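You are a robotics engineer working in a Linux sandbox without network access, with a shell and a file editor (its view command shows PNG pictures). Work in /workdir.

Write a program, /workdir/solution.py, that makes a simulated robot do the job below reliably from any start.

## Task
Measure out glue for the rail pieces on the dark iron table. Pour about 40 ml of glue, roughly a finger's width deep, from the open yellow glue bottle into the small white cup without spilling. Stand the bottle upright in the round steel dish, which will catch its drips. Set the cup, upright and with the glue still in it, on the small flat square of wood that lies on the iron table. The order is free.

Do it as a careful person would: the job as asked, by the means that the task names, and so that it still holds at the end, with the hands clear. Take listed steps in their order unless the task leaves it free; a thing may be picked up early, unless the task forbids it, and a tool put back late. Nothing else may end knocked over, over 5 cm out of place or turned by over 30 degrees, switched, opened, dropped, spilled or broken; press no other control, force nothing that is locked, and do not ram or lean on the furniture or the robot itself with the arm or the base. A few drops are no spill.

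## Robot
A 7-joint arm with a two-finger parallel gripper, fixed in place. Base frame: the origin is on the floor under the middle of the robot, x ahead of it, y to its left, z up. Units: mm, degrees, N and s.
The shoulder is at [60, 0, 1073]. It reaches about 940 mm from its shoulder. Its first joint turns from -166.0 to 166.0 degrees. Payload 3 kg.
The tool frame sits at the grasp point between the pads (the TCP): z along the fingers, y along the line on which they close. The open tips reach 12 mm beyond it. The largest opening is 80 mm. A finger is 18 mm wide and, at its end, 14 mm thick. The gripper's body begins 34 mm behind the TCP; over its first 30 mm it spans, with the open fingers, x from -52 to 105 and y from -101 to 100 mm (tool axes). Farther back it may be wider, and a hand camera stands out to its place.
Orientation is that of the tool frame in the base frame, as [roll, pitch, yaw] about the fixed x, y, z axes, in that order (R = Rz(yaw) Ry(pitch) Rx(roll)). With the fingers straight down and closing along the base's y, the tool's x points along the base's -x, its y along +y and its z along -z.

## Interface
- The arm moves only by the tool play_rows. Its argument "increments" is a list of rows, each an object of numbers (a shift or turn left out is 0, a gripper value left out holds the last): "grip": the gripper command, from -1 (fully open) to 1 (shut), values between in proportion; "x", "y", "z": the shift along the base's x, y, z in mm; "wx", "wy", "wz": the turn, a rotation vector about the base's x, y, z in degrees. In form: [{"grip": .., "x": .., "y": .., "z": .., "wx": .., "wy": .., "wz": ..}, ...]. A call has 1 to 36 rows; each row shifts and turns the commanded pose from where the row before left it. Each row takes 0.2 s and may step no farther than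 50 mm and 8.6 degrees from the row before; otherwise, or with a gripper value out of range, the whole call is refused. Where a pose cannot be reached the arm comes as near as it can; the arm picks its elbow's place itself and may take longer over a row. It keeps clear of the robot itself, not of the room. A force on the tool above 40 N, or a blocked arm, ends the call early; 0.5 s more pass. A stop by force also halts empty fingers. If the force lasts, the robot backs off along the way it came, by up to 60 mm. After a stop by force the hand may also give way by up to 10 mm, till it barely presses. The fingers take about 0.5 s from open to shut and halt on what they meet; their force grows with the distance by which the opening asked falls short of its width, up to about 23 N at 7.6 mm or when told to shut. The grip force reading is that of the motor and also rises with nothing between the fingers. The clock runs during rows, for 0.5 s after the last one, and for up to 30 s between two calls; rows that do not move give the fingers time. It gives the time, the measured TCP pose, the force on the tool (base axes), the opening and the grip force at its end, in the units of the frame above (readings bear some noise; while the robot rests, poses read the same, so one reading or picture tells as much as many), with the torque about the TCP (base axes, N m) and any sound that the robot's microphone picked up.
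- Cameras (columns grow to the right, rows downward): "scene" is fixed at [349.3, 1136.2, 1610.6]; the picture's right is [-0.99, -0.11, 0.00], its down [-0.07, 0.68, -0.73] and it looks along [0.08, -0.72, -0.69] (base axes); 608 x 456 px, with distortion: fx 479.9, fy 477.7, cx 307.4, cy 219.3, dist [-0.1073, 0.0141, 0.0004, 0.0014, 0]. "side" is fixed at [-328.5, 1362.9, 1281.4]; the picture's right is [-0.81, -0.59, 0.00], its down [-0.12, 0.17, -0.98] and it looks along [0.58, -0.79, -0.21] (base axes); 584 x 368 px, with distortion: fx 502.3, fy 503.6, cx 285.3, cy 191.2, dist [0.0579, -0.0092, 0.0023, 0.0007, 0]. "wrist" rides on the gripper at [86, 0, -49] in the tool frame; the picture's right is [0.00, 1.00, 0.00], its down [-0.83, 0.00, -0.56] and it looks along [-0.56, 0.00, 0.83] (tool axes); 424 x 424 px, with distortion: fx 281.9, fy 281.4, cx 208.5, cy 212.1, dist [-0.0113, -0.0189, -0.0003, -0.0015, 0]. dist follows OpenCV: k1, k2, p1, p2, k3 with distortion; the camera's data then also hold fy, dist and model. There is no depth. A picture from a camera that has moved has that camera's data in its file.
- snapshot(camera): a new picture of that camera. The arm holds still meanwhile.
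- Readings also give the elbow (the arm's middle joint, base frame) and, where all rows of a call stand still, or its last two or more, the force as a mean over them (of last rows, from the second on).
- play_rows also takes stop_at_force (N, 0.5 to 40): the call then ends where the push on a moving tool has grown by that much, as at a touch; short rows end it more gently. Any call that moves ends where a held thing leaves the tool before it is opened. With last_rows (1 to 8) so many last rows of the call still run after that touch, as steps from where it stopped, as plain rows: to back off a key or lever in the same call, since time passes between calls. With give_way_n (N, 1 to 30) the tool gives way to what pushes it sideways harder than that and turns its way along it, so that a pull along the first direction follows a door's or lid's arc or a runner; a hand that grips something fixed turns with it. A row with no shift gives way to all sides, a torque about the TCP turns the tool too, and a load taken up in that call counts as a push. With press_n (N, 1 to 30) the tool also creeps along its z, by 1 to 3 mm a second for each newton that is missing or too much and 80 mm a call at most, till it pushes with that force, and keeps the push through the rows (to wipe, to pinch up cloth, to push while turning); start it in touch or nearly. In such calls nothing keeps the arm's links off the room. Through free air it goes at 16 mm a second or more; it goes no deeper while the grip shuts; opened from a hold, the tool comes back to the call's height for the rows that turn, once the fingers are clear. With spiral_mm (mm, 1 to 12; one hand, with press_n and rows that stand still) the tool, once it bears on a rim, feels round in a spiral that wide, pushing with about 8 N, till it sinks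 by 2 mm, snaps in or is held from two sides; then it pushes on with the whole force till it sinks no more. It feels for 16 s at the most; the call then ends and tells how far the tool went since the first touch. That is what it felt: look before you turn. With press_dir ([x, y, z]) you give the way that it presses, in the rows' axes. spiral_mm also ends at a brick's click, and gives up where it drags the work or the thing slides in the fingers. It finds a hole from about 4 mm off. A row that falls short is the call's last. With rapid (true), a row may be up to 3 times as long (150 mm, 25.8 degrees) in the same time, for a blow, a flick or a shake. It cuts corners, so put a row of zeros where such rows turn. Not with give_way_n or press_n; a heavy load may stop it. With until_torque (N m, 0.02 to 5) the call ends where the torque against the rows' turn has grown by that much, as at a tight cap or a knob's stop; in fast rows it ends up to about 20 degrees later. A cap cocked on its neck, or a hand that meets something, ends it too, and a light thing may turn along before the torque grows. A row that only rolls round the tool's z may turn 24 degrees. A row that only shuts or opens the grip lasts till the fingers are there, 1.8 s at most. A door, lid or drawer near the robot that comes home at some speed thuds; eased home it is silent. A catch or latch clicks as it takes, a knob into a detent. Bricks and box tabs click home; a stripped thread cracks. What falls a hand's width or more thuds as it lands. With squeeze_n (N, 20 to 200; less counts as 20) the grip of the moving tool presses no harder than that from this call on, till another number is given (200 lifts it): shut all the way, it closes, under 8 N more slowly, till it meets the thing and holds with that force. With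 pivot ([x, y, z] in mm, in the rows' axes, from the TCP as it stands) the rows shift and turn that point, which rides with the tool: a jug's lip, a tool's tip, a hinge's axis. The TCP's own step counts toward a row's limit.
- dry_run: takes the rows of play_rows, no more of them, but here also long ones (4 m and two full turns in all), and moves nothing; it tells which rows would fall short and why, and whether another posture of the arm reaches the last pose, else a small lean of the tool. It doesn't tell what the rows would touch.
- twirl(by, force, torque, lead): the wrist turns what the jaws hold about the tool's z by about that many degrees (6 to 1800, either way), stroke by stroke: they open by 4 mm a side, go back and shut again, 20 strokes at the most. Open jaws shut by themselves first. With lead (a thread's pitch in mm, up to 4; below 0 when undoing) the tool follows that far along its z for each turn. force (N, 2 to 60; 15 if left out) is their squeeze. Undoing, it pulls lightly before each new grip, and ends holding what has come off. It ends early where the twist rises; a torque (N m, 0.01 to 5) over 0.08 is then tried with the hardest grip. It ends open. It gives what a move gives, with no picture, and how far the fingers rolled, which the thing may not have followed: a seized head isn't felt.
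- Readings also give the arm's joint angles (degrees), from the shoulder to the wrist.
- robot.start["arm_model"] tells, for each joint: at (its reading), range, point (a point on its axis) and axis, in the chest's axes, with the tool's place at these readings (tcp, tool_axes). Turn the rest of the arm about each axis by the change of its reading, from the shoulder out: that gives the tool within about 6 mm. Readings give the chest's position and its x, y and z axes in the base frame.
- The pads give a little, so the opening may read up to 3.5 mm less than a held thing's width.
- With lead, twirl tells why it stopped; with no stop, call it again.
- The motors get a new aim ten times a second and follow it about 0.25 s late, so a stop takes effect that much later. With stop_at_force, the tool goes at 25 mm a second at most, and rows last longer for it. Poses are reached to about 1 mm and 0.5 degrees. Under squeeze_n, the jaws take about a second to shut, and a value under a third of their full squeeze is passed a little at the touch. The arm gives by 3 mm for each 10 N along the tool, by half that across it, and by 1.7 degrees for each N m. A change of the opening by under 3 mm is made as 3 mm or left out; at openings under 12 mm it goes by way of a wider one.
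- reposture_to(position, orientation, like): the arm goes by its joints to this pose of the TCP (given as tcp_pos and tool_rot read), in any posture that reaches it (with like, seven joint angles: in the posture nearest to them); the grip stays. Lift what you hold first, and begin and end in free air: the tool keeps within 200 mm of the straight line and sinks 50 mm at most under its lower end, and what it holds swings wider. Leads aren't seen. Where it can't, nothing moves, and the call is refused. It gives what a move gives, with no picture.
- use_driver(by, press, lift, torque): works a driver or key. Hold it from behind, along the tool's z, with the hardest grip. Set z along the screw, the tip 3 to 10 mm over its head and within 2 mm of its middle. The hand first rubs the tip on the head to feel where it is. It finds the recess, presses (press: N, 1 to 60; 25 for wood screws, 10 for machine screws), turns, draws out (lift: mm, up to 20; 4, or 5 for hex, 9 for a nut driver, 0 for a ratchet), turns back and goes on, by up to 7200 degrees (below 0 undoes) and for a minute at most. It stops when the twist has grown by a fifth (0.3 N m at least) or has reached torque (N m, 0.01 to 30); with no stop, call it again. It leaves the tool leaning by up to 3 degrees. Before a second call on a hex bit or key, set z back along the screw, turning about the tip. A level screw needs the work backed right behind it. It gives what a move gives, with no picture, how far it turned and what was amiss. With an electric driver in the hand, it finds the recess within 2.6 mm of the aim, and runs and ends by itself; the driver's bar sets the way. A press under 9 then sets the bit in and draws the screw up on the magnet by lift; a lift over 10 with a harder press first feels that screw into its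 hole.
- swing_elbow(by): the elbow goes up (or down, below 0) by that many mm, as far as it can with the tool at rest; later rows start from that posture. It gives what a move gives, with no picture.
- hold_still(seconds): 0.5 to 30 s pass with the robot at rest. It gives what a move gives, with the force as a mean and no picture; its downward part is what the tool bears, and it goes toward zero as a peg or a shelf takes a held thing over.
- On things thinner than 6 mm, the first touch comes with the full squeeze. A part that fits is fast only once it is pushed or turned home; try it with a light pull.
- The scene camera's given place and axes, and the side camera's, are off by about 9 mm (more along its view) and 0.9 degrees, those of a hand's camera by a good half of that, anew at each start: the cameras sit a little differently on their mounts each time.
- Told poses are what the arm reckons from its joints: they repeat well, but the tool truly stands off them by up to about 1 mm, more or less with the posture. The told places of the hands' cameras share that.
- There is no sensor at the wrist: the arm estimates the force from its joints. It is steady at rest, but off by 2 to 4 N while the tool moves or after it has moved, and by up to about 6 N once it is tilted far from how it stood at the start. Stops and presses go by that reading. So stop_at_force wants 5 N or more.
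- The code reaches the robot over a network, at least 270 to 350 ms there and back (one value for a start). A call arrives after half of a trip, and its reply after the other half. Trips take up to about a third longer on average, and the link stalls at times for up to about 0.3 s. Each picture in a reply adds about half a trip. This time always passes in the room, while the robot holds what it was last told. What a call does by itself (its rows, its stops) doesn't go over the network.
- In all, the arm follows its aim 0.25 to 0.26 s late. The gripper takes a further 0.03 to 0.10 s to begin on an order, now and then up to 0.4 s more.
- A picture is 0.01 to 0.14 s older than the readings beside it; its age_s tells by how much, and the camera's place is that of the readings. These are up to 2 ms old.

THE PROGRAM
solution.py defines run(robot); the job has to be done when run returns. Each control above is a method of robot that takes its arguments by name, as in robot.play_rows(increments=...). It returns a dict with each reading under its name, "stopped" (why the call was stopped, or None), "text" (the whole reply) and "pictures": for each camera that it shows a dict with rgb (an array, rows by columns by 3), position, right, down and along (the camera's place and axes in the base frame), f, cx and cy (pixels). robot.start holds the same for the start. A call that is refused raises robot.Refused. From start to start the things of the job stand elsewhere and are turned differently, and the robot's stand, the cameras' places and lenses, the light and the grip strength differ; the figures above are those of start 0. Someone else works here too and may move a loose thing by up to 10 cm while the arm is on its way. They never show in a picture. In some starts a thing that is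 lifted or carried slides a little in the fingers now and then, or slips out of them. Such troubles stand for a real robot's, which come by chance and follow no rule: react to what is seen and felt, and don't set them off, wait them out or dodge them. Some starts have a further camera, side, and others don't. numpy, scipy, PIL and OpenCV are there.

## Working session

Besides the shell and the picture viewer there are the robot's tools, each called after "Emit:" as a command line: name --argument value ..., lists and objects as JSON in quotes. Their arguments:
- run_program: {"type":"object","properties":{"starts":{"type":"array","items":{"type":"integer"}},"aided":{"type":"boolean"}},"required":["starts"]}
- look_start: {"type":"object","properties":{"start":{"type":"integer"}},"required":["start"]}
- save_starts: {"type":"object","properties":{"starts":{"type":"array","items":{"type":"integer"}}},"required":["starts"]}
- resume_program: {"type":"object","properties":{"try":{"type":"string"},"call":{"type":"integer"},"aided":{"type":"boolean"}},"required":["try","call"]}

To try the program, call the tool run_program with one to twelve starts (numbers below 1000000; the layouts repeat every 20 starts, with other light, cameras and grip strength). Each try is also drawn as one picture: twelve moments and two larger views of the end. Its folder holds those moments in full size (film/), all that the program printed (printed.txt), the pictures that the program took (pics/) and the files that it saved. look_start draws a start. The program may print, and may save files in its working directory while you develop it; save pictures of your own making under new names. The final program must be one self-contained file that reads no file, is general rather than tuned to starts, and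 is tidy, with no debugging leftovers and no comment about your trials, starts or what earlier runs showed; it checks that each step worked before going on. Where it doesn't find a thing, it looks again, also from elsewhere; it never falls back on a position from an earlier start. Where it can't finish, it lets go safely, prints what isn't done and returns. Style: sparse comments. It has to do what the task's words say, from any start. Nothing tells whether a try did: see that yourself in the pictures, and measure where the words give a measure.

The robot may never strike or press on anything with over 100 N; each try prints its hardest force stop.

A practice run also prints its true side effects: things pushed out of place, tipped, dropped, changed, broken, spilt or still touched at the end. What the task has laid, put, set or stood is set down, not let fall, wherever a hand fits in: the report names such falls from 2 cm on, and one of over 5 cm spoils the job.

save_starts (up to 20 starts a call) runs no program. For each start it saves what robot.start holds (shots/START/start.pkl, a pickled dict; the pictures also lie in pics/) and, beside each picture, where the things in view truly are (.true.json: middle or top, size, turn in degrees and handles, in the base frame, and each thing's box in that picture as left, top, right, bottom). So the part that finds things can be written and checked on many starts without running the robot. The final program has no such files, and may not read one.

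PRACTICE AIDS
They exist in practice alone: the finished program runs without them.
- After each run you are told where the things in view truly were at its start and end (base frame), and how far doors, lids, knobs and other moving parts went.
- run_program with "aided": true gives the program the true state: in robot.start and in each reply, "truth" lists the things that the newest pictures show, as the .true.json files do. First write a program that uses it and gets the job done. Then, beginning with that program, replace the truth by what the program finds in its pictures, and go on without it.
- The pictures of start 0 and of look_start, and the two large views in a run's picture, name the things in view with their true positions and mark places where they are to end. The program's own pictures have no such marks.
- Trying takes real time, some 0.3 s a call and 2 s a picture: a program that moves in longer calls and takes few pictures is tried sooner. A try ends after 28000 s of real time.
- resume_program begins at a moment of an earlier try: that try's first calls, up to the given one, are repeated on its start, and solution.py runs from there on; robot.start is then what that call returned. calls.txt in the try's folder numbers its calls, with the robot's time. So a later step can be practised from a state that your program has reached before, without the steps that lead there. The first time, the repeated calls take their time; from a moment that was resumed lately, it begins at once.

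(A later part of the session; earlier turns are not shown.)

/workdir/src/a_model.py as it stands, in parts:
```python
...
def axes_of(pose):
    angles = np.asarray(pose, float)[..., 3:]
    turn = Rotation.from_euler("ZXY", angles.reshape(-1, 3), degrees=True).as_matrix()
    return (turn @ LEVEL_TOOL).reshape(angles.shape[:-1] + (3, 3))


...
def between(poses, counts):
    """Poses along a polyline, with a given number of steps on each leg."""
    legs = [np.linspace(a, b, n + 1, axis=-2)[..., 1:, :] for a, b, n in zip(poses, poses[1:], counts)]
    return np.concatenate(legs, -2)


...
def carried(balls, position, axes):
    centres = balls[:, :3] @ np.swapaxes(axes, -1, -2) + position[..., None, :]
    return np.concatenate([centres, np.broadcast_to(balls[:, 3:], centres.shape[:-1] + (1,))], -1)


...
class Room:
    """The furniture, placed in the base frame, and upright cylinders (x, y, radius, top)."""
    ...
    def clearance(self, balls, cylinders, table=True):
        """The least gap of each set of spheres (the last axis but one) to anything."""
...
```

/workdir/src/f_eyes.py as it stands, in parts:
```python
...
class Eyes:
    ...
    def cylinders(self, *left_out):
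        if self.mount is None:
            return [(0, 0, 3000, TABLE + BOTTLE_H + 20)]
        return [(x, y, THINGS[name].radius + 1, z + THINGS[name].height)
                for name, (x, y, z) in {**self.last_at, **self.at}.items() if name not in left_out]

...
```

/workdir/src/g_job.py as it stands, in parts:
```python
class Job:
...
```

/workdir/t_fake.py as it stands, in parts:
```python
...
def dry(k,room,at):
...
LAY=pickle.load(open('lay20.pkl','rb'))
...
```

Emit:
run_program --starts '[716,736,756,725,727,732,734,735,729,733]' --aided true

```text
start 716: the program ran to its end; ended at 201 s after 147 calls; force stops 0; side effects: none; picture: runs/033_start716/film.png
truly, at the start (base frame, mm): glue bottle middle [322.0, 783.0, 944.0], turned -111.0 degrees; glue cup middle [212.0, 651.0, 886.0], turned -83.0 degrees; steel parts dish middle [-11.0, 697.0, 881.0], turned 131.0 degrees; rail offcut middle [89.0, 540.0, 870.0], turned 37.0 degrees; red nozzle cover middle [387.0, 561.0, 907.0], turned 135.0 degrees
truly, at the end (base frame, mm): glue bottle middle [-13.0, 696.0, 958.0], turned -53.0 degrees; glue cup middle [87.0, 543.0, 906.0], turned -84.0 degrees; steel parts dish middle [-11.0, 697.0, 881.0], turned 131.0 degrees; rail offcut middle [89.0, 540.0, 870.0], turned 38.0 degrees; red nozzle cover middle [387.0, 561.0, 907.0], turned 135.0 degrees; fence middle [348.0, 640.0, 891.0], slid to 0.0 (shut -920.0, open 570.0); nozzle cap middle [387.0, 561.0, 886.0], turned 135.0 degrees; oil jar lid middle [120.0, 849.0, 865.0], turned 135.0 degrees
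truly, parts that move: upper right bar clamp tail stop slides from -337 (shut) to 180 (open) mm: 0 at the start, 0 to 0 on the way, 0 at the end; fence slides from -920 (shut) to 570 (open) mm: 0 at the start, 0 to 0 on the way, 0 at the end; upper right bar clamp pull pin slides from 0 (shut) to 7 (open) mm: -0 at the start, -0 to -0 on the way, -0 at the end; middle bar clamp pull pin slides from 0 (shut) to 7 (open) mm: -0 at the start, -0 to -0 on the way, -0 at the end; right bar clamp pull pin slides from 0 (shut) to 7 (open) mm: -0 at the start, -0 to -0 on the way, -0 at the end; middle bar clamp tail stop slides from -337 (shut) to 180 (open) mm: 0 at the start, 0 to 0 on the way, 0 at the end; fence lock lever turns from 0 (shut) to 75 (open) degrees: -0 at the start, -0 to -0 on the way, -0 at the end
Done, with about 41 ml in the cup.

start 736: the program ran to its end; ended at 141 s after 85 calls; force stops 0; side effects: glue bottle tipped; picture: runs/033_start736/film.png
truly, at the start (base frame, mm): glue bottle middle [322.0, 783.0, 944.0], turned -111.0 degrees; glue cup middle [212.0, 651.0, 886.0], turned -83.0 degrees; steel parts dish middle [-11.0, 697.0, 881.0], turned 131.0 degrees; rail offcut middle [89.0, 540.0, 870.0], turned 38.0 degrees; red nozzle cover middle [387.0, 561.0, 907.0], turned 135.0 degrees; nozzle cap middle [387.0, 561.0, 886.0], turned 135.0 degrees
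truly, at the end (base frame, mm): glue bottle middle [390.0, 806.0, 940.0], turned -109.0 degrees; glue cup middle [84.0, 541.0, 906.0], turned -83.0 degrees; steel parts dish middle [-11.0, 697.0, 881.0], turned 131.0 degrees; rail offcut middle [89.0, 540.0, 870.0], turned 38.0 degrees; red nozzle cover middle [387.0, 561.0, 907.0], turned 135.0 degrees; nozzle cap middle [387.0, 561.0, 886.0], turned 135.0 degrees; fence middle [348.0, 640.0, 891.0], slid to -0.0 (shut -920.0, open 570.0)
truly, parts that move: upper right bar clamp tail stop slides from -337 (shut) to 180 (open) mm: 0 at the start, 0 to 0 on the way, 0 at the end; fence slides from -920 (shut) to 570 (open) mm: 0 at the start, 0 to 0 on the way, -0 at the end; upper right bar clamp pull pin slides from 0 (shut) to 7 (open) mm: -0 at the start, -0 to -0 on the way, -0 at the end; fence lock lever turns from 0 (shut) to 75 (open) degrees: -0 at the start, -0 to -0 on the way, -0 at the end; middle bar clamp tail stop slides from -337 (shut) to 180 (open) mm: 0 at the start, 0 to 0 on the way, 0 at the end; right bar clamp pull pin slides from 0 (shut) to 7 (open) mm: -0 at the start, -0 to -0 on the way, -0 at the end; middle bar clamp pull pin slides from 0 (shut) to 7 (open) mm: -0 at the start, -0 to -0 on the way, -0 at the end
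Trying again: lost sight of the cup.
Trying again: a move was stopped: stopped in row 9: the held thing left the tool; the commanded pose
Giving up: could not find the bottle.
Not done: the cup holds 0 ml of glue; the bottle is not in the dish.

start 756: the program ran to its end; ended at 201 s after 139 calls; force stops 0; side effects: none; picture: runs/033_start756/film.png
truly, at the start (base frame, mm): glue bottle middle [322.0, 783.0, 944.0], turned -111.0 degrees; glue cup middle [212.0, 651.0, 886.0], turned -83.0 degrees; steel parts dish middle [-11.0, 697.0, 881.0], turned 131.0 degrees; rail offcut middle [89.0, 540.0, 870.0], turned 37.0 degrees
truly, at the end (base frame, mm): glue bottle middle [-14.0, 693.0, 958.0], turned -35.0 degrees; glue cup middle [87.0, 540.0, 906.0], turned -61.0 degrees; steel parts dish middle [-11.0, 697.0, 881.0], turned 131.0 degrees; rail offcut middle [89.0, 540.0, 870.0], turned 38.0 degrees; red nozzle cover middle [387.0, 561.0, 907.0], turned 135.0 degrees; fence middle [348.0, 640.0, 891.0], slid to 0.0 (shut -920.0, open 570.0); nozzle cap middle [387.0, 561.0, 886.0], turned 135.0 degrees; oil jar lid middle [120.0, 849.0, 865.0], turned 135.0 degrees; fence lock lever middle [-6.0, 285.0, 777.0], turned to -0.0 degrees (shut 0.0, open 75.0); jar of finishing oil middle [180.0, 923.0, 903.0], turned 135.0 degrees; upper right bar clamp pull pin middle [325.0, 910.0, 934.0], slid to -0.0 (shut 0.0, open 7.0); upper right bar clamp tail stop middle [331.0, 917.0, 986.0], slid to 0.0 (shut -337.0, open 180.0); oil brush middle [103.0, 951.0, 868.0], turned -137.0 degrees
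truly, parts that move: fence slides from -920 (shut) to 570 (open) mm: 0 at the start, 0 to 0 on the way, 0 at the end; upper right bar clamp tail stop slides from -337 (shut) to 180 (open) mm: 0 at the start, 0 to 0 on the way, 0 at the end; upper right bar clamp pull pin slides from 0 (shut) to 7 (open) mm: -0 at the start, -0 to -0 on the way, -0 at the end; middle bar clamp pull pin slides from 0 (shut) to 7 (open) mm: -0 at the start, -0 to -0 on the way, -0 at the end; fence lock lever turns from 0 (shut) to 75 (open) degrees: -0 at the start, -0 to -0 on the way, -0 at the end; middle bar clamp tail stop slides from -337 (shut) to 180 (open) mm: 0 at the start, 0 to 0 on the way, 0 at the end
Done, with about 38 ml in the cup.

start 725: the program ran to its end; ended at 218 s after 156 calls; force stops 0; side effects: none; picture: runs/033_start725/film.png
truly, at the start (base frame, mm): glue bottle middle [709.0, 465.0, 944.0], turned -18.0 degrees; glue cup middle [572.0, 446.0, 886.0], turned 121.0 degrees; steel parts dish middle [231.0, 383.0, 881.0], turned -15.0 degrees; rail offcut middle [453.0, 231.0, 870.0], turned 95.0 degrees; fence lock lever middle [347.0, -69.0, 777.0], turned to -0.0 degrees (shut 0.0, open 75.0)
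truly, at the end (base frame, mm): glue bottle middle [230.0, 385.0, 958.0], turned 42.0 degrees; glue cup middle [455.0, 230.0, 906.0], turned 21.0 degrees; steel parts dish middle [231.0, 383.0, 881.0], turned -15.0 degrees; rail offcut middle [453.0, 231.0, 870.0], turned 95.0 degrees; fence middle [702.0, 286.0, 891.0], slid to 0.0 (shut -920.0, open 570.0); red nozzle cover middle [741.0, 207.0, 907.0], turned 135.0 degrees; nozzle cap middle [741.0, 207.0, 886.0], turned 135.0 degrees; oil jar lid middle [474.0, 495.0, 865.0], turned 135.0 degrees; fence lock lever middle [347.0, -69.0, 777.0], turned to -0.0 degrees (shut 0.0, open 75.0); jar of finishing oil middle [534.0, 569.0, 903.0], turned 135.0 degrees; upper right bar clamp pull pin middle [678.0, 556.0, 934.0], slid to -0.0 (shut 0.0, open 7.0); upper right bar clamp tail stop middle [685.0, 563.0, 986.0], slid to 0.0 (shut -337.0, open 180.0)
truly, parts that move: fence lock lever turns from 0 (shut) to 75 (open) degrees: -0 at the start, -0 to -0 on the way, -0 at the end; upper right bar clamp tail stop slides from -337 (shut) to 180 (open) mm: 0 at the start, 0 to 0 on the way, 0 at the end; fence slides from -920 (shut) to 570 (open) mm: 0 at the start, 0 to 0 on the way, 0 at the end; upper right bar clamp pull pin slides from 0 (shut) to 7 (open) mm: -0 at the start, -0 to -0 on the way, -0 at the end; middle bar clamp pull pin slides from 0 (shut) to 7 (open) mm: -0 at the start, -0 to -0 on the way, -0 at the end; middle bar clamp tail stop slides from -337 (shut) to 180 (open) mm: 0 at the start, 0 to 0 on the way, 0 at the end
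Done, with about 41 ml in the cup.

start 727: the program ran to its end; ended at 198 s after 149 calls; force stops 0; side effects: none; picture: runs/033_start727/film.png
truly, at the start (base frame, mm): glue bottle middle [811.0, 163.0, 944.0], turned 122.0 degrees; glue cup middle [717.0, 370.0, 886.0], turned 94.0 degrees; steel parts dish middle [551.0, 468.0, 881.0], turned -97.0 degrees; rail offcut middle [406.0, 570.0, 870.0], turned -9.0 degrees
truly, at the end (base frame, mm): glue bottle middle [556.0, 462.0, 958.0], turned -138.0 degrees; glue cup middle [404.0, 570.0, 906.0], turned 99.0 degrees; steel parts dish middle [551.0, 468.0, 881.0], turned -97.0 degrees; rail offcut middle [406.0, 570.0, 870.0], turned -9.0 degrees; wax sponge middle [650.0, 730.0, 876.0]; oil jar lid middle [735.0, 565.0, 865.0], turned 90.0 degrees; oil brush middle [795.0, 650.0, 868.0], turned 178.0 degrees; wax tin lid middle [625.0, 880.0, 866.0], turned 110.0 degrees
truly, parts that move: upper right bar clamp tail stop slides from -337 (shut) to 180 (open) mm: 0 at the start, 0 to 0 on the way, 0 at the end; fence slides from -920 (shut) to 570 (open) mm: 0 at the start, 0 to 0 on the way, 0 at the end; upper right bar clamp pull pin slides from 0 (shut) to 7 (open) mm: -0 at the start, -0 to -0 on the way, -0 at the end; middle bar clamp pull pin slides from 0 (shut) to 7 (open) mm: -0 at the start, -0 to -0 on the way, -0 at the end; middle bar clamp tail stop slides from -337 (shut) to 180 (open) mm: 0 at the start, 0 to 0 on the way, 0 at the end; fence lock lever turns from 0 (shut) to 75 (open) degrees: -0 at the start, -0 to -0 on the way, -0 at the end
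Done, with about 40 ml in the cup.

start 732: the program ran to its end; ended at 238 s after 179 calls; force stops 0; side effects: none; picture: runs/033_start732/film.png
truly, at the start (base frame, mm): glue bottle middle [572.0, 414.0, 944.0], turned 16.0 degrees; glue cup middle [687.0, 419.0, 886.0], turned -107.0 degrees; steel parts dish middle [434.0, 580.0, 881.0], turned 117.0 degrees; rail offcut middle [447.0, 385.0, 870.0], turned -5.0 degrees; red nozzle cover middle [670.0, 173.0, 907.0], turned 90.0 degrees; nozzle cap middle [670.0, 173.0, 886.0], turned 90.0 degrees; fence middle [699.0, 256.0, 891.0], slid to 0.0 (shut -920.0, open 570.0)
truly, at the end (base frame, mm): glue bottle middle [436.0, 577.0, 958.0], turned 30.0 degrees; glue cup middle [447.0, 387.0, 906.0], turned -92.0 degrees; steel parts dish middle [434.0, 580.0, 881.0], turned 117.0 degrees; rail offcut middle [447.0, 385.0, 870.0], turned -5.0 degrees; fence middle [699.0, 256.0, 891.0], slid to 0.0 (shut -920.0, open 570.0); red nozzle cover middle [670.0, 173.0, 907.0], turned 90.0 degrees; nozzle cap middle [670.0, 173.0, 886.0], turned 90.0 degrees; oil jar lid middle [685.0, 565.0, 865.0], turned 90.0 degrees; jar of finishing oil middle [780.0, 575.0, 903.0], turned 90.0 degrees; fence lock lever middle [197.0, 256.0, 777.0], turned to -0.0 degrees (shut 0.0, open 75.0); upper right bar clamp pull pin middle [873.0, 464.0, 934.0], slid to -0.0 (shut 0.0, open 7.0); upper right bar clamp tail stop middle [882.0, 464.0, 986.0], slid to 0.0 (shut -337.0, open 180.0); oil brush middle [745.0, 650.0, 868.0], turned 178.0 degrees; wax sponge middle [600.0, 730.0, 876.0]
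truly, parts that move: fence slides from -920 (shut) to 570 (open) mm: 0 at the start, 0 to 0 on the way, 0 at the end; upper right bar clamp tail stop slides from -337 (shut) to 180 (open) mm: 0 at the start, 0 to 0 on the way, 0 at the end; upper right bar clamp pull pin slides from 0 (shut) to 7 (open) mm: -0 at the start, -0 to -0 on the way, -0 at the end; middle bar clamp pull pin slides from 0 (shut) to 7 (open) mm: -0 at the start, -0 to -0 on the way, -0 at the end; fence lock lever turns from 0 (shut) to 75 (open) degrees: -0 at the start, -0 to -0 on the way, -0 at the end; middle bar clamp tail stop slides from -337 (shut) to 180 (open) mm: 0 at the start, 0 to 0 on the way, 0 at the end
Trying again: there is no clear way to the cup.
Done, with about 42 ml in the cup.

start 734: the program ran to its end; ended at 208 s after 152 calls; force stops 0; side effects: none; picture: runs/033_start734/film.png
truly, at the start (base frame, mm): glue bottle middle [764.0, 154.0, 944.0], turned 124.0 degrees; glue cup middle [677.0, 434.0, 886.0], turned 21.0 degrees; steel parts dish middle [500.0, 570.0, 881.0], turned 90.0 degrees; rail offcut middle [501.0, 369.0, 870.0], turned 15.0 degrees; fence lock lever middle [197.0, 256.0, 777.0], turned to -0.0 degrees (shut 0.0, open 75.0)
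truly, at the end (base frame, mm): glue bottle middle [501.0, 570.0, 958.0], turned -150.0 degrees; glue cup middle [503.0, 375.0, 906.0], turned -61.0 degrees; steel parts dish middle [500.0, 570.0, 881.0], turned 90.0 degrees; rail offcut middle [501.0, 369.0, 870.0], turned 15.0 degrees; fence middle [699.0, 256.0, 891.0], slid to 0.0 (shut -920.0, open 570.0); oil jar lid middle [685.0, 565.0, 865.0], turned 90.0 degrees; upper right bar clamp pull pin middle [873.0, 464.0, 934.0], slid to -0.0 (shut 0.0, open 7.0); upper right bar clamp tail stop middle [882.0, 464.0, 986.0], slid to 0.0 (shut -337.0, open 180.0); jar of finishing oil middle [780.0, 575.0, 903.0], turned 90.0 degrees; fence lock lever middle [197.0, 256.0, 777.0], turned to -0.0 degrees (shut 0.0, open 75.0); oil brush middle [745.0, 650.0, 868.0], turned 178.0 degrees; middle bar clamp tail stop middle [882.0, 52.0, 912.0], slid to 0.0 (shut -337.0, open 180.0)
truly, parts that move: fence lock lever turns from 0 (shut) to 75 (open) degrees: -0 at the start, -0 to -0 on the way, -0 at the end; upper right bar clamp tail stop slides from -337 (shut) to 180 (open) mm: 0 at the start, 0 to 0 on the way, 0 at the end; fence slides from -920 (shut) to 570 (open) mm: 0 at the start, 0 to 0 on the way, 0 at the end; upper right bar clamp pull pin slides from 0 (shut) to 7 (open) mm: -0 at the start, -0 to -0 on the way, -0 at the end; middle bar clamp pull pin slides from 0 (shut) to 7 (open) mm: -0 at the start, -0 to -0 on the way, -0 at the end; right bar clamp pull pin slides from 0 (shut) to 7 (open) mm: -0 at the start, -0 to -0 on the way, -0 at the end; right bar clamp tail stop slides from -337 (shut) to 180 (open) mm: 0 at the start, 0 to 0 on the way, 0 at the end; middle bar clamp tail stop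 slides from -337 (shut) to 180 (open) mm: 0 at the start, 0 to 0 on the way, 0 at the end
Done, with about 45 ml in the cup.

start 735: the program ran to its end; ended at 183 s after 139 calls; force stops 0; side effects: none; picture: runs/033_start735/film.png
truly, at the start (base frame, mm): glue bottle middle [706.0, -255.0, 944.0], turned -151.0 degrees; glue cup middle [642.0, -125.0, 886.0], turned 144.0 degrees; steel parts dish middle [695.0, 119.0, 881.0], turned 37.0 degrees; rail offcut middle [485.0, -16.0, 870.0], turned -37.0 degrees; red nozzle cover middle [560.0, -387.0, 907.0], turned 45.0 degrees; nozzle cap middle [560.0, -387.0, 886.0], turned 45.0 degrees
truly, at the end (base frame, mm): glue bottle middle [697.0, 122.0, 958.0], turned 159.0 degrees; glue cup middle [486.0, -14.0, 906.0], turned 145.0 degrees; steel parts dish middle [695.0, 119.0, 881.0], turned 37.0 degrees; rail offcut middle [485.0, -16.0, 870.0], turned -37.0 degrees; fence lock lever middle [285.0, 6.0, 777.0], turned to -0.0 degrees (shut 0.0, open 75.0); oil jar lid middle [849.0, -120.0, 865.0], turned 45.0 degrees; wax sponge middle [905.0, 56.0, 876.0]
truly, parts that move: upper right bar clamp tail stop slides from -337 (shut) to 180 (open) mm: 0 at the start, 0 to 0 on the way, 0 at the end; fence slides from -920 (shut) to 570 (open) mm: 0 at the start, 0 to 0 on the way, 0 at the end; upper right bar clamp pull pin slides from 0 (shut) to 7 (open) mm: -0 at the start, -0 to -0 on the way, -0 at the end; middle bar clamp pull pin slides from 0 (shut) to 7 (open) mm: -0 at the start, -0 to -0 on the way, -0 at the end; fence lock lever turns from 0 (shut) to 75 (open) degrees: -0 at the start, -0 to -0 on the way, -0 at the end; middle bar clamp tail stop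 slides from -337 (shut) to 180 (open) mm: 0 at the start, 0 to 0 on the way, 0 at the end
Done, with about 40 ml in the cup.

start 729: the program ran to its end; ended at 288 s after 205 calls; force stops 0; side effects: none; picture: runs/033_start729/film.png
truly, at the start (base frame, mm): glue bottle middle [812.0, 348.0, 944.0], turned 29.0 degrees; glue cup middle [580.0, 418.0, 886.0], turned -49.0 degrees; steel parts dish middle [426.0, 633.0, 881.0], turned 67.0 degrees; rail offcut middle [391.0, 466.0, 870.0], turned -115.0 degrees
truly, at the end (base frame, mm): glue bottle middle [424.0, 635.0, 958.0], turned 96.0 degrees; glue cup middle [392.0, 466.0, 906.0], turned -48.0 degrees; steel parts dish middle [426.0, 633.0, 881.0], turned 67.0 degrees; rail offcut middle [391.0, 466.0, 870.0], turned -115.0 degrees; fence lock lever middle [197.0, 256.0, 777.0], turned to -0.0 degrees (shut 0.0, open 75.0); wax sponge middle [600.0, 730.0, 876.0]; oil jar lid middle [685.0, 565.0, 865.0], turned 90.0 degrees
truly, parts that move: upper right bar clamp tail stop slides from -337 (shut) to 180 (open) mm: 0 at the start, 0 to 0 on the way, 0 at the end; fence slides from -920 (shut) to 570 (open) mm: -0 at the start, -0 to -0 on the way, -0 at the end; upper right bar clamp pull pin slides from 0 (shut) to 7 (open) mm: -0 at the start, -0 to -0 on the way, -0 at the end; middle bar clamp pull pin slides from 0 (shut) to 7 (open) mm: -0 at the start, -0 to -0 on the way, -0 at the end; fence lock lever turns from 0 (shut) to 75 (open) degrees: -0 at the start, -0 to -0 on the way, -0 at the end; middle bar clamp tail stop slides from -337 (shut) to 180 (open) mm: 0 at the start, 0 to 0 on the way, 0 at the end
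Trying again: a move was stopped: stopped in row 10: the held thing left the tool; the commanded pos
Trying again: a move was stopped: stopped in row 16: the held thing left the tool; the commanded pos
Done, with about 41 ml in the cup.

start 733: the program ran to its end; ended at 223 s after 171 calls; force stops 0; side effects: none; picture: runs/033_start733/film.png
truly, at the start (base frame, mm): glue bottle middle [769.0, 306.0, 944.0], turned -156.0 degrees; glue cup middle [590.0, 429.0, 886.0], turned 94.0 degrees; steel parts dish middle [470.0, 604.0, 881.0], turned -146.0 degrees; rail offcut middle [446.0, 338.0, 870.0], turned 52.0 degrees; fence lock lever middle [247.0, 206.0, 777.0], turned to -0.0 degrees (shut 0.0, open 75.0)
truly, at the end (base frame, mm): glue bottle middle [473.0, 602.0, 958.0], turned 160.0 degrees; glue cup middle [449.0, 337.0, 906.0], turned 113.0 degrees; steel parts dish middle [470.0, 604.0, 881.0], turned -146.0 degrees; rail offcut middle [446.0, 338.0, 870.0], turned 52.0 degrees; fence lock lever middle [247.0, 206.0, 777.0], turned to -0.0 degrees (shut 0.0, open 75.0); fence middle [749.0, 206.0, 891.0], slid to 0.0 (shut -920.0, open 570.0); oil jar lid middle [735.0, 515.0, 865.0], turned 90.0 degrees; red nozzle cover middle [720.0, 123.0, 907.0], turned 90.0 degrees; nozzle cap middle [720.0, 123.0, 886.0], turned 90.0 degrees
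truly, parts that move: fence lock lever turns from 0 (shut) to 75 (open) degrees: -0 at the start, -0 to -0 on the way, -0 at the end; upper right bar clamp tail stop slides from -337 (shut) to 180 (open) mm: 0 at the start, 0 to 0 on the way, 0 at the end; fence slides from -920 (shut) to 570 (open) mm: 0 at the start, 0 to 0 on the way, 0 at the end; upper right bar clamp pull pin slides from 0 (shut) to 7 (open) mm: -0 at the start, -0 to -0 on the way, -0 at the end; middle bar clamp tail stop slides from -337 (shut) to 180 (open) mm: 0 at the start, 0 to 0 on the way, 0 at the end
Done, with about 47 ml in the cup.
```

```bash
cd /workdir && grep -h -B3 -A1 "left the tool; the commande" runs/03[23]*/out.txt | grep -v "^Trying" | cut -c1-150; tail -8 runs/033_start736/out.txt | cut -c1-150; grep -c "left the" runs/*/printed.txt | grep -v ":0" | tr '\n' ' '; ls -d runs/0[12][0-9]_* runs/03* | wc -l
```

```text
   83.8 109.1 1.0 
   86.0 109.2 1.0 
   hold [-105.3    0.3   28.9] 13.8
   stop 91.6 stopped in row 6: the held thing left the tool; the commande [768.3, -311.3, 1056.8] 0.0 [-0.7, -2.0, 1.2]
   seek 2 c[ 0. -0.  0.] d[0. 2. 0.] w[1. 1. 0.] b[1. 1. 0.] True
--
   87.8 105.5 1.0 
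   hold [-101.9   -0.5   27.5] 13.8
   stop 94.6 stopped in row 10: the held thing left the tool; the command [809.1, 348.6, 1094.3] 0.0 [-4.8, -0.6, -0.1]
   seek 2 c[-1.  0.  0.] d[-1.  0.  0.] w[-0. -0.  0.] b[-2.  0.  0.] True
--
   133.4 100.0 1.0 
   hold [-96.4   0.3  26.8] 13.9
   stop 145.3 stopped in row 16: the held thing left the tool; the command [548.2, 409.7, 1222.8] 0.0 [1.1, 0.2, -3.1]
   seek 2 c[-1.  0.  0.] d[-1.  0.  0.] w[-0. -0.  0.] b[0. 1. 0.] True
--
   99.8 110.8 1.0 
   102.0 110.8 1.0 
   hold [-106.5    0.    30.9] 13.6
   stop 108.7 stopped in row 9: the held thing left the tool; the commande [325.8, 775.7, 1068.6] 0.0 [0.9, 0.0, 0.0]
   seek 2 d[ 1. -1.  0.] w[-1.  1.  0.] c[0. 1. 0.] True
   seek 3 d[ 1. -1.  0.] w[-1.  1.  0.] c[0. 1. 0.] True
   seek 3 d[ 1. -1.  0.] w[-1.  1.  0.] c[0. 1. 0.] True
   seek 3 d[ 1. -1.  0.] w[-1.  1.  0.] c[0. 1. 0.] True
   seek 3 d[ 1. -1.  0.] w[-1.  1.  0.] c[0. 1. 0.] True
   seek 3 d[ 1. -1.  0.] w[-1.  1.  0.] c[0. 1. 0.] True
Giving up: could not find the bottle.
139.3 leave [ 198.  446. 1224.  -75.    0.   68.] 80.0 0.0
Not done: the cup holds 0 ml of glue; the bottle is not in the dish.
runs/011_start114/printed.txt:1 runs/014_start307/printed.txt:1 runs/030_start705/printed.txt:1 runs/032_start718/printed.txt:1 runs/033_start729/printed.txt:2 runs/033_start736/printed.txt:1 123
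```

View /workdir/runs/033_start736/film.png

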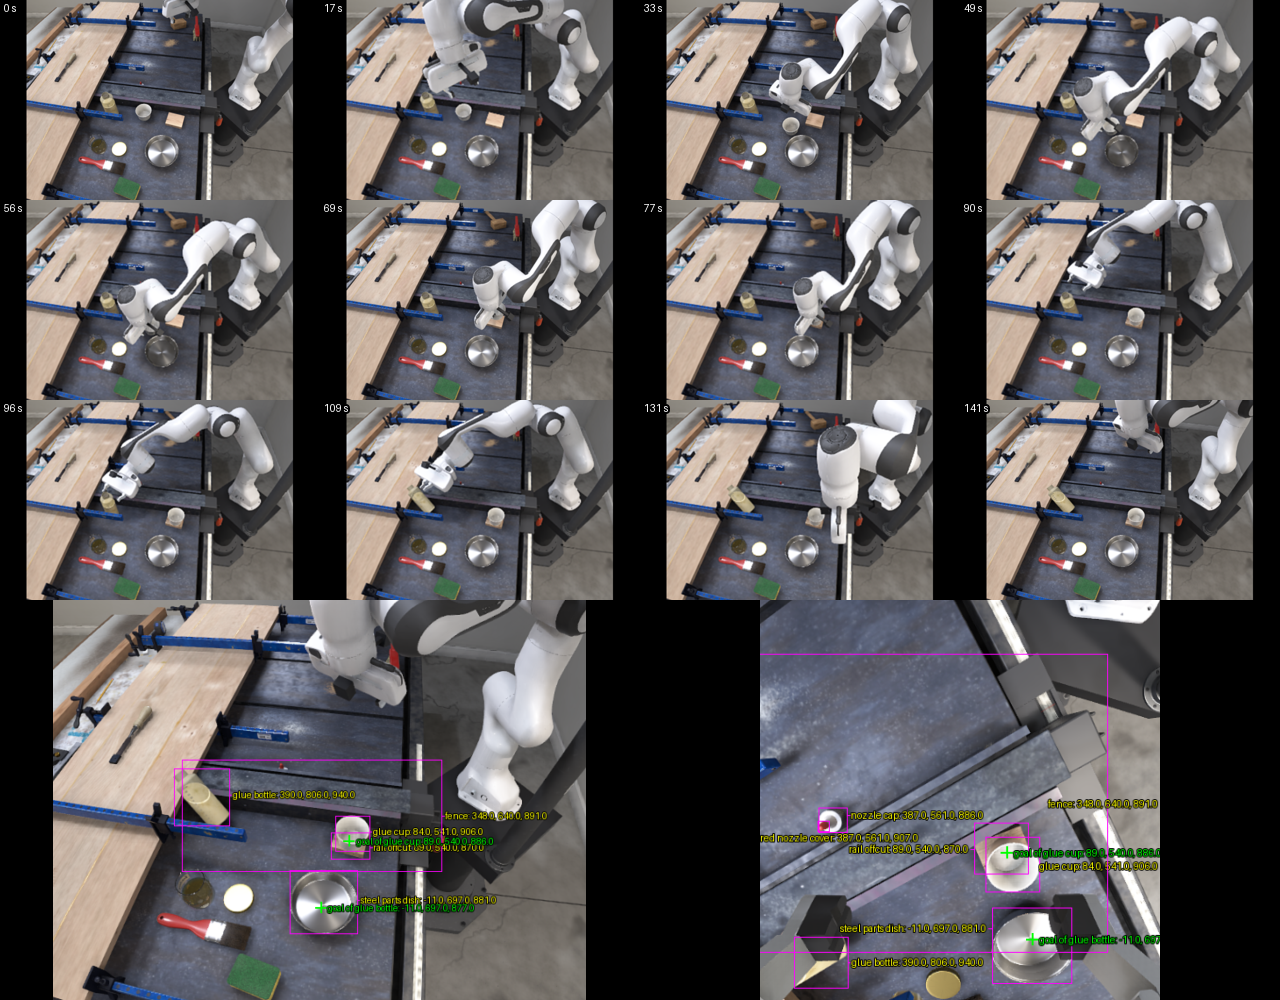

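```bash
cd /workdir && cat > t_fake4.py <<'E'
from t_fake import *
import dev
def one4(k):
    room=Room(*LAY[k][0]);at=dict(LAY[k][1]);o=[]
    c0=Job.carry
    def c(s,corners):
        P=between(list(corners),(5,11,11,5));z=(P[:,:3]+axes_of(P)@s.hold.foot)[:,2]-860
        cyl=s.eyes.cylinders(s.held);b=carried(s.hold.balls,P[:,:3],axes_of(P))[4:-5];low=b-(0,0,35,0)
        o.append(f"{s.held[0]} {z.max():.0f} (gap {room.clearance(b,cyl).min():.0f}/{room.clearance(low,cyl).min():.0f})");c0(s,corners)
    Job.carry=c
    u,L=dry(k,room,at);Job.carry=c0
    return f'{k} {len(L)} '+' | '.join(o)
if __name__=='__main__':
    with Pool(2) as P:
        for r in P.imap(one4,sorted(LAY)): print(r,flush=True)
E
python t_fake4.py
```

```text
0 0 c 70 (gap 26/-1) | b 112 (gap 42/8) | b 112 (gap 36/1)
1 0 c 70 (gap 20/1) | b 112 (gap 44/18) | b 112 (gap 43/12)
2 0 c 70 (gap 35/1) | b 127 (gap 34/19) | b 112 (gap 38/11)
3 0 c 70 (gap 22/1) | b 112 (gap 42/9) | b 112 (gap 36/1)
4 0 c 70 (gap 31/1) | b 262 (gap 104/81) | b 112 (gap 44/12)
5 0 c 70 (gap 11/-23) | b 112 (gap 34/6) | b 112 (gap 44/12)
6 0 c 70 (gap 29/-4) | b 112 (gap 42/8) | b 112 (gap 36/8)
7 0 c 72 (gap 29/-5) | b 112 (gap 35/-0) | b 112 (gap 44/12)
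8 0 c 69 (gap 19/-2) | b 127 (gap 48/19) | b 112 (gap 38/12)
9 0 c 70 (gap 36/1) | b 262 (gap 100/76) | b 112 (gap 44/12)
10 0 c 70 (gap 33/-1) | b 112 (gap 34/-1) | b 112 (gap 44/12)
11 0 c 70 (gap 17/1) | b 262 (gap 122/100) | b 112 (gap 41/12)
12 1 c 50 (gap 11/-23) | b 97 (gap 54/20) | c 70 (gap 25/-4) | b 176 (gap 103/68) | b 112 (gap 37/3)
13 0 c 70 (gap 34/-1) | b 262 (gap 189/100) | b 112 (gap 41/12)
14 0 c 70 (gap 16/-5) | b 112 (gap 35/0) | b 112 (gap 36/1)
15 0 c 70 (gap 36/1) | b 112 (gap 40/12) | b 112 (gap 44/12)
16 0 c 70 (gap 22/-1) | b 112 (gap 44/12) | b 112 (gap 38/5)
17 0 c 70 (gap 33/-1) | b 112 (gap 40/18) | b 112 (gap 36/1)
18 0 c 70 (gap 23/1) | b 112 (gap 30/1) | b 112 (gap 36/9)
19 0 c 70 (gap 33/1) | b 112 (gap 39/16) | b 112 (gap 42/12)
```

```bash
cd /workdir; ls; wc -l src/*.py; cat src/c_plan.py
```

```text
__pycache__
ba.py
ba14.pkl
carve.py
dangle.pkl
dev.py
exp1.py
exp2.py
exp3.py
exp_cfg.py
f.txt
f1.txt
f2.txt
fake.py
ft.sh
h5.png
held_28.pkl
held_s.pkl
keep709
keep_010.py
keep_011.py
keep_013.py
keep_014.py
keep_022.py
keep_024.py
keep_028.py
keep_029.py
keep_030.py
kin.py
lay20.pkl
lib.py
meas.py
mk_held.py
mont.py
ortho.py
ov.py
pics
pm.py
res_cfg.py
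runs
shots
showlog.py
sm.pkl
so.py
solution.py
sp.py
src
start0
surv.pkl
t_709.py
t_709b.py
t_709c.py
t_709d.py
t_b.py
t_b2.py
t_bind.py
t_c.py
t_c2.py
t_cb.py
t_close.py
t_cup.py
t_dbg.py
t_est.py
t_fake.py
t_fake2.py
t_fake3.py
t_fake4.py
t_fr.py
t_g2.py
t_g3.py
t_gauge.py
t_geo.py
t_h10.py
t_h11.py
t_h2.py
t_h20.py
t_h21.py
t_h22.py
t_h3.py
t_h4.py
t_h5.py
t_h6.py
t_h7.py
t_h8.py
t_h9.py
t_held.py
t_lay.py
t_lv.py
t_map.py
t_p.py
t_pics.py
t_prep.py
t_reg.py
t_rev.py
t_rim.py
t_seek.py
t_th.py
t_v.py
t_wash.py
tab.py
v
v1.py
v2.py
v3.py
v4.py
vol.py
wire.py
z_aided.py
z_dump.py
z_exp.py
z_log.py
z_res.py
  235 src/a_model.py
  206 src/b_see.py
  165 src/bb_things.py
  124 src/c_plan.py
   76 src/d_move.py
   58 src/e_grasp.py
  263 src/f_eyes.py
  462 src/g_job.py
 1589 total


class Hold:
    """How an upright thing sits in the hand: its foot and its axes in the tool frame."""

    def __init__(self, pose, foot, thing):
        tool = axes_of(pose)
        self.foot = (np.asarray(foot) - pose[:3]) @ tool
        self.axes = tool.T @ yaw_matrix(pose[3])
        self.lean, self.pitch, self.thing = pose[4], pose[5], thing
        self.first_height = self.height

    @property
    def balls(self):
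        return carried(self.thing.balls, self.foot, self.axes)

    @property
    def height(self):
        """How far over its foot the thing is gripped."""
        return -self.foot @ self.axes[:, 2]

    @property
    def slide(self):
        """How far the thing seems to have slid down since it was gripped."""
        return max(0.0, self.height - self.first_height)

    @property
    def dangling(self):
        """Whether the bottle hangs by the edge of its shoulder."""
        return self.height > SHOULDER_H - 5

    def point(self, point):
        return self.foot + self.axes @ point

    def pose_for(self, place, heading, tilt=0.0, point=(0, 0, 0)):
        """The tool pose that brings a point of the thing to a place, tipped forward by tilt."""
        heading, tilt = np.broadcast_arrays(np.asarray(heading, float), np.asarray(tilt, float))
        pose = np.stack([0 * tilt] * 3 + [heading, self.lean + 0 * tilt, self.pitch + tilt], -1)
        pose[..., :3] = place - axes_of(pose) @ self.point(point)
        return pose


def crowding(gap, wanted):
    """The cost of passing something closely; infinite for a touch."""
    return np.where(gap < 2, np.inf, 3 * np.maximum(0, 1 - gap / wanted) ** 2)


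class Planner:
    """Chooses among many ways to do a move the one that is clearest of things and of joint limits."""

    LEVELS = (0, 25, 40, 60, 85, 115, 150, 190, 250)

    def __init__(self, arm, room):
        self.arm, self.room = arm, room

    def hand_cost(self, paths, balls, cylinders, wanted=25, table=True):
        gap = self.room.clearance(carried(balls, paths[..., :3], axes_of(paths)), cylinders, table)
        return crowding(gap.min(-1), wanted)

    def arm_cost(self, q, paths, cylinders):
        postures, miss = self.arm.follow(q, paths)
        gap = self.room.clearance(self.arm.balls(postures), cylinders).min(-1)
        cost = crowding(gap - 5, 35) + self.arm.strain(postures).max(-1)
        return np.where(miss > 4, np.inf, cost), postures

    def freest(self, poses, balls, cylinders):
        """The first of these poses that is well clear of everything, or else the clearest."""
        gaps = self.room.clearance(carried(balls, poses[:, :3], axes_of(poses)), cylinders, table=False)
        return poses[np.minimum(gaps, 8).argmax()]

    def routes(self, start, q, goals, opening, cylinders, hold=None, over=()):
        """For each goal the cost, the corners and the last posture of the best way up, across and down.

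        The cylinders in over may be touched at the way's two ends by a held thing.
        """
        ends = np.repeat(goals[:, None], 2, 1)
        turn = wrap(goals[:, 3] - start[3])
        ends[:, 0, 3], ends[:, 1, 3] = start[3] + turn, start[3] + turn - np.copysign(360, turn)
        ends = ends.reshape(-1, 6)
        hand, things = hand_balls(opening), [*cylinders, *over]
        best, ways = np.full(len(ends), np.inf), np.zeros((len(ends), 5, 6))
        for level, detour in itertools.product(self.LEVELS, range(3)):
            cost = level / 150 + 0.15 * (detour > 0)
            todo = np.flatnonzero((best > cost) & (np.abs(ends[:, 3] - start[3]) < 260))
            if not len(todo):
                continue
            corners = np.stack(np.broadcast_arrays(start, start, start, ends[todo], ends[todo]), 1)
            corners[:, 1:4, 2] = np.maximum(corners[:, 1:4, 2], np.minimum(start[2], ends[todo, 2:3]) + level)
            corners[:, 2] = (corners[:, 1] + corners[:, 3]) / 2
            if detour:
                corners[:, 2] = corners[:, 2 * detour - 1] - np.r_[140 * unit(self.room.yaw), 0, 0, 0]
            paths = between(list(corners.swapaxes(0, 1)), (5, *[(11, 11), (7, 17), (17, 7)][detour], 5))
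            cost += self.hand_cost(paths, hand, things) + self.hand_cost(paths[:, 4:-5], hand, things) / 2
            if hold is not None:
                cost += self.hand_cost(paths, hold.balls, cylinders, 10, table=False)
                cost += self.hand_cost(paths[:, 4:-5], hold.balls, things, hold.thing.berth)
            better = cost < best[todo]
            best[todo[better]], ways[todo[better]] = cost[better], corners[better]
        last = np.zeros((len(ends), 7))
        good = np.flatnonzero(np.isfinite(best))
        if len(good):
            cost, postures = self.arm_cost(q, between(list(ways[good].swapaxes(0, 1)), (3, 16, 16, 3)), things)
            best[good] += cost + np.abs(ends[good, 3] - start[3]) / 400
            last[good] = postures[:, -1]
        pick = 2 * np.arange(len(goals)) + best.reshape(-1, 2).argmin(1)
        return best[pick], ways[pick], last[pick]

    def repostures(self, q, tops, ways, opening, cylinders):
        """For each approach the cost and the joint angles of the best posture to take up above it."""
        seeds = np.array([[-0.6 * side * elbow, 30, side * elbow, 100, side * roll, bend, side * 50]
                          for side in (-1, 1) for elbow in (-45, 0, 45) for roll, bend in ((120, 40), (20, 100))])
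        index = np.repeat(np.arange(len(ways)), len(seeds))
        seeds = np.tile(seeds, (len(ways), 1))
        seeds[:, 0] += bearing(ways[index, -1] - np.r_[self.arm.shoulder, 0, 0, 0])
        descents = np.linspace(ways[:, 0], tops, 7, axis=1)
        paths = np.concatenate([ways[:, ::-1], descents], 1)[index]
        cost, postures = self.arm_cost(self.arm.solve(seeds, paths[:, 0], 30)[0], paths, cylinders)
        cost += self.hand_cost(descents, hand_balls(opening), cylinders, 16)[index] / 3
        swings = np.linspace(q, postures[:, -1], 14, axis=1)
        hand = carried(hand_balls(opening), *self.arm.forward(swings)[:2])
        balls = np.concatenate([hand, self.arm.balls(swings)], -2)
        cost += crowding(self.room.clearance(balls, cylinders).min(-1), 60) + norm(postures[:, -1] - q) / 800
        pick = cost.reshape(len(ways), -1).argmin(1) + np.searchsorted(index, np.arange(len(ways)))
        return cost[pick], postures[pick, -1]
```

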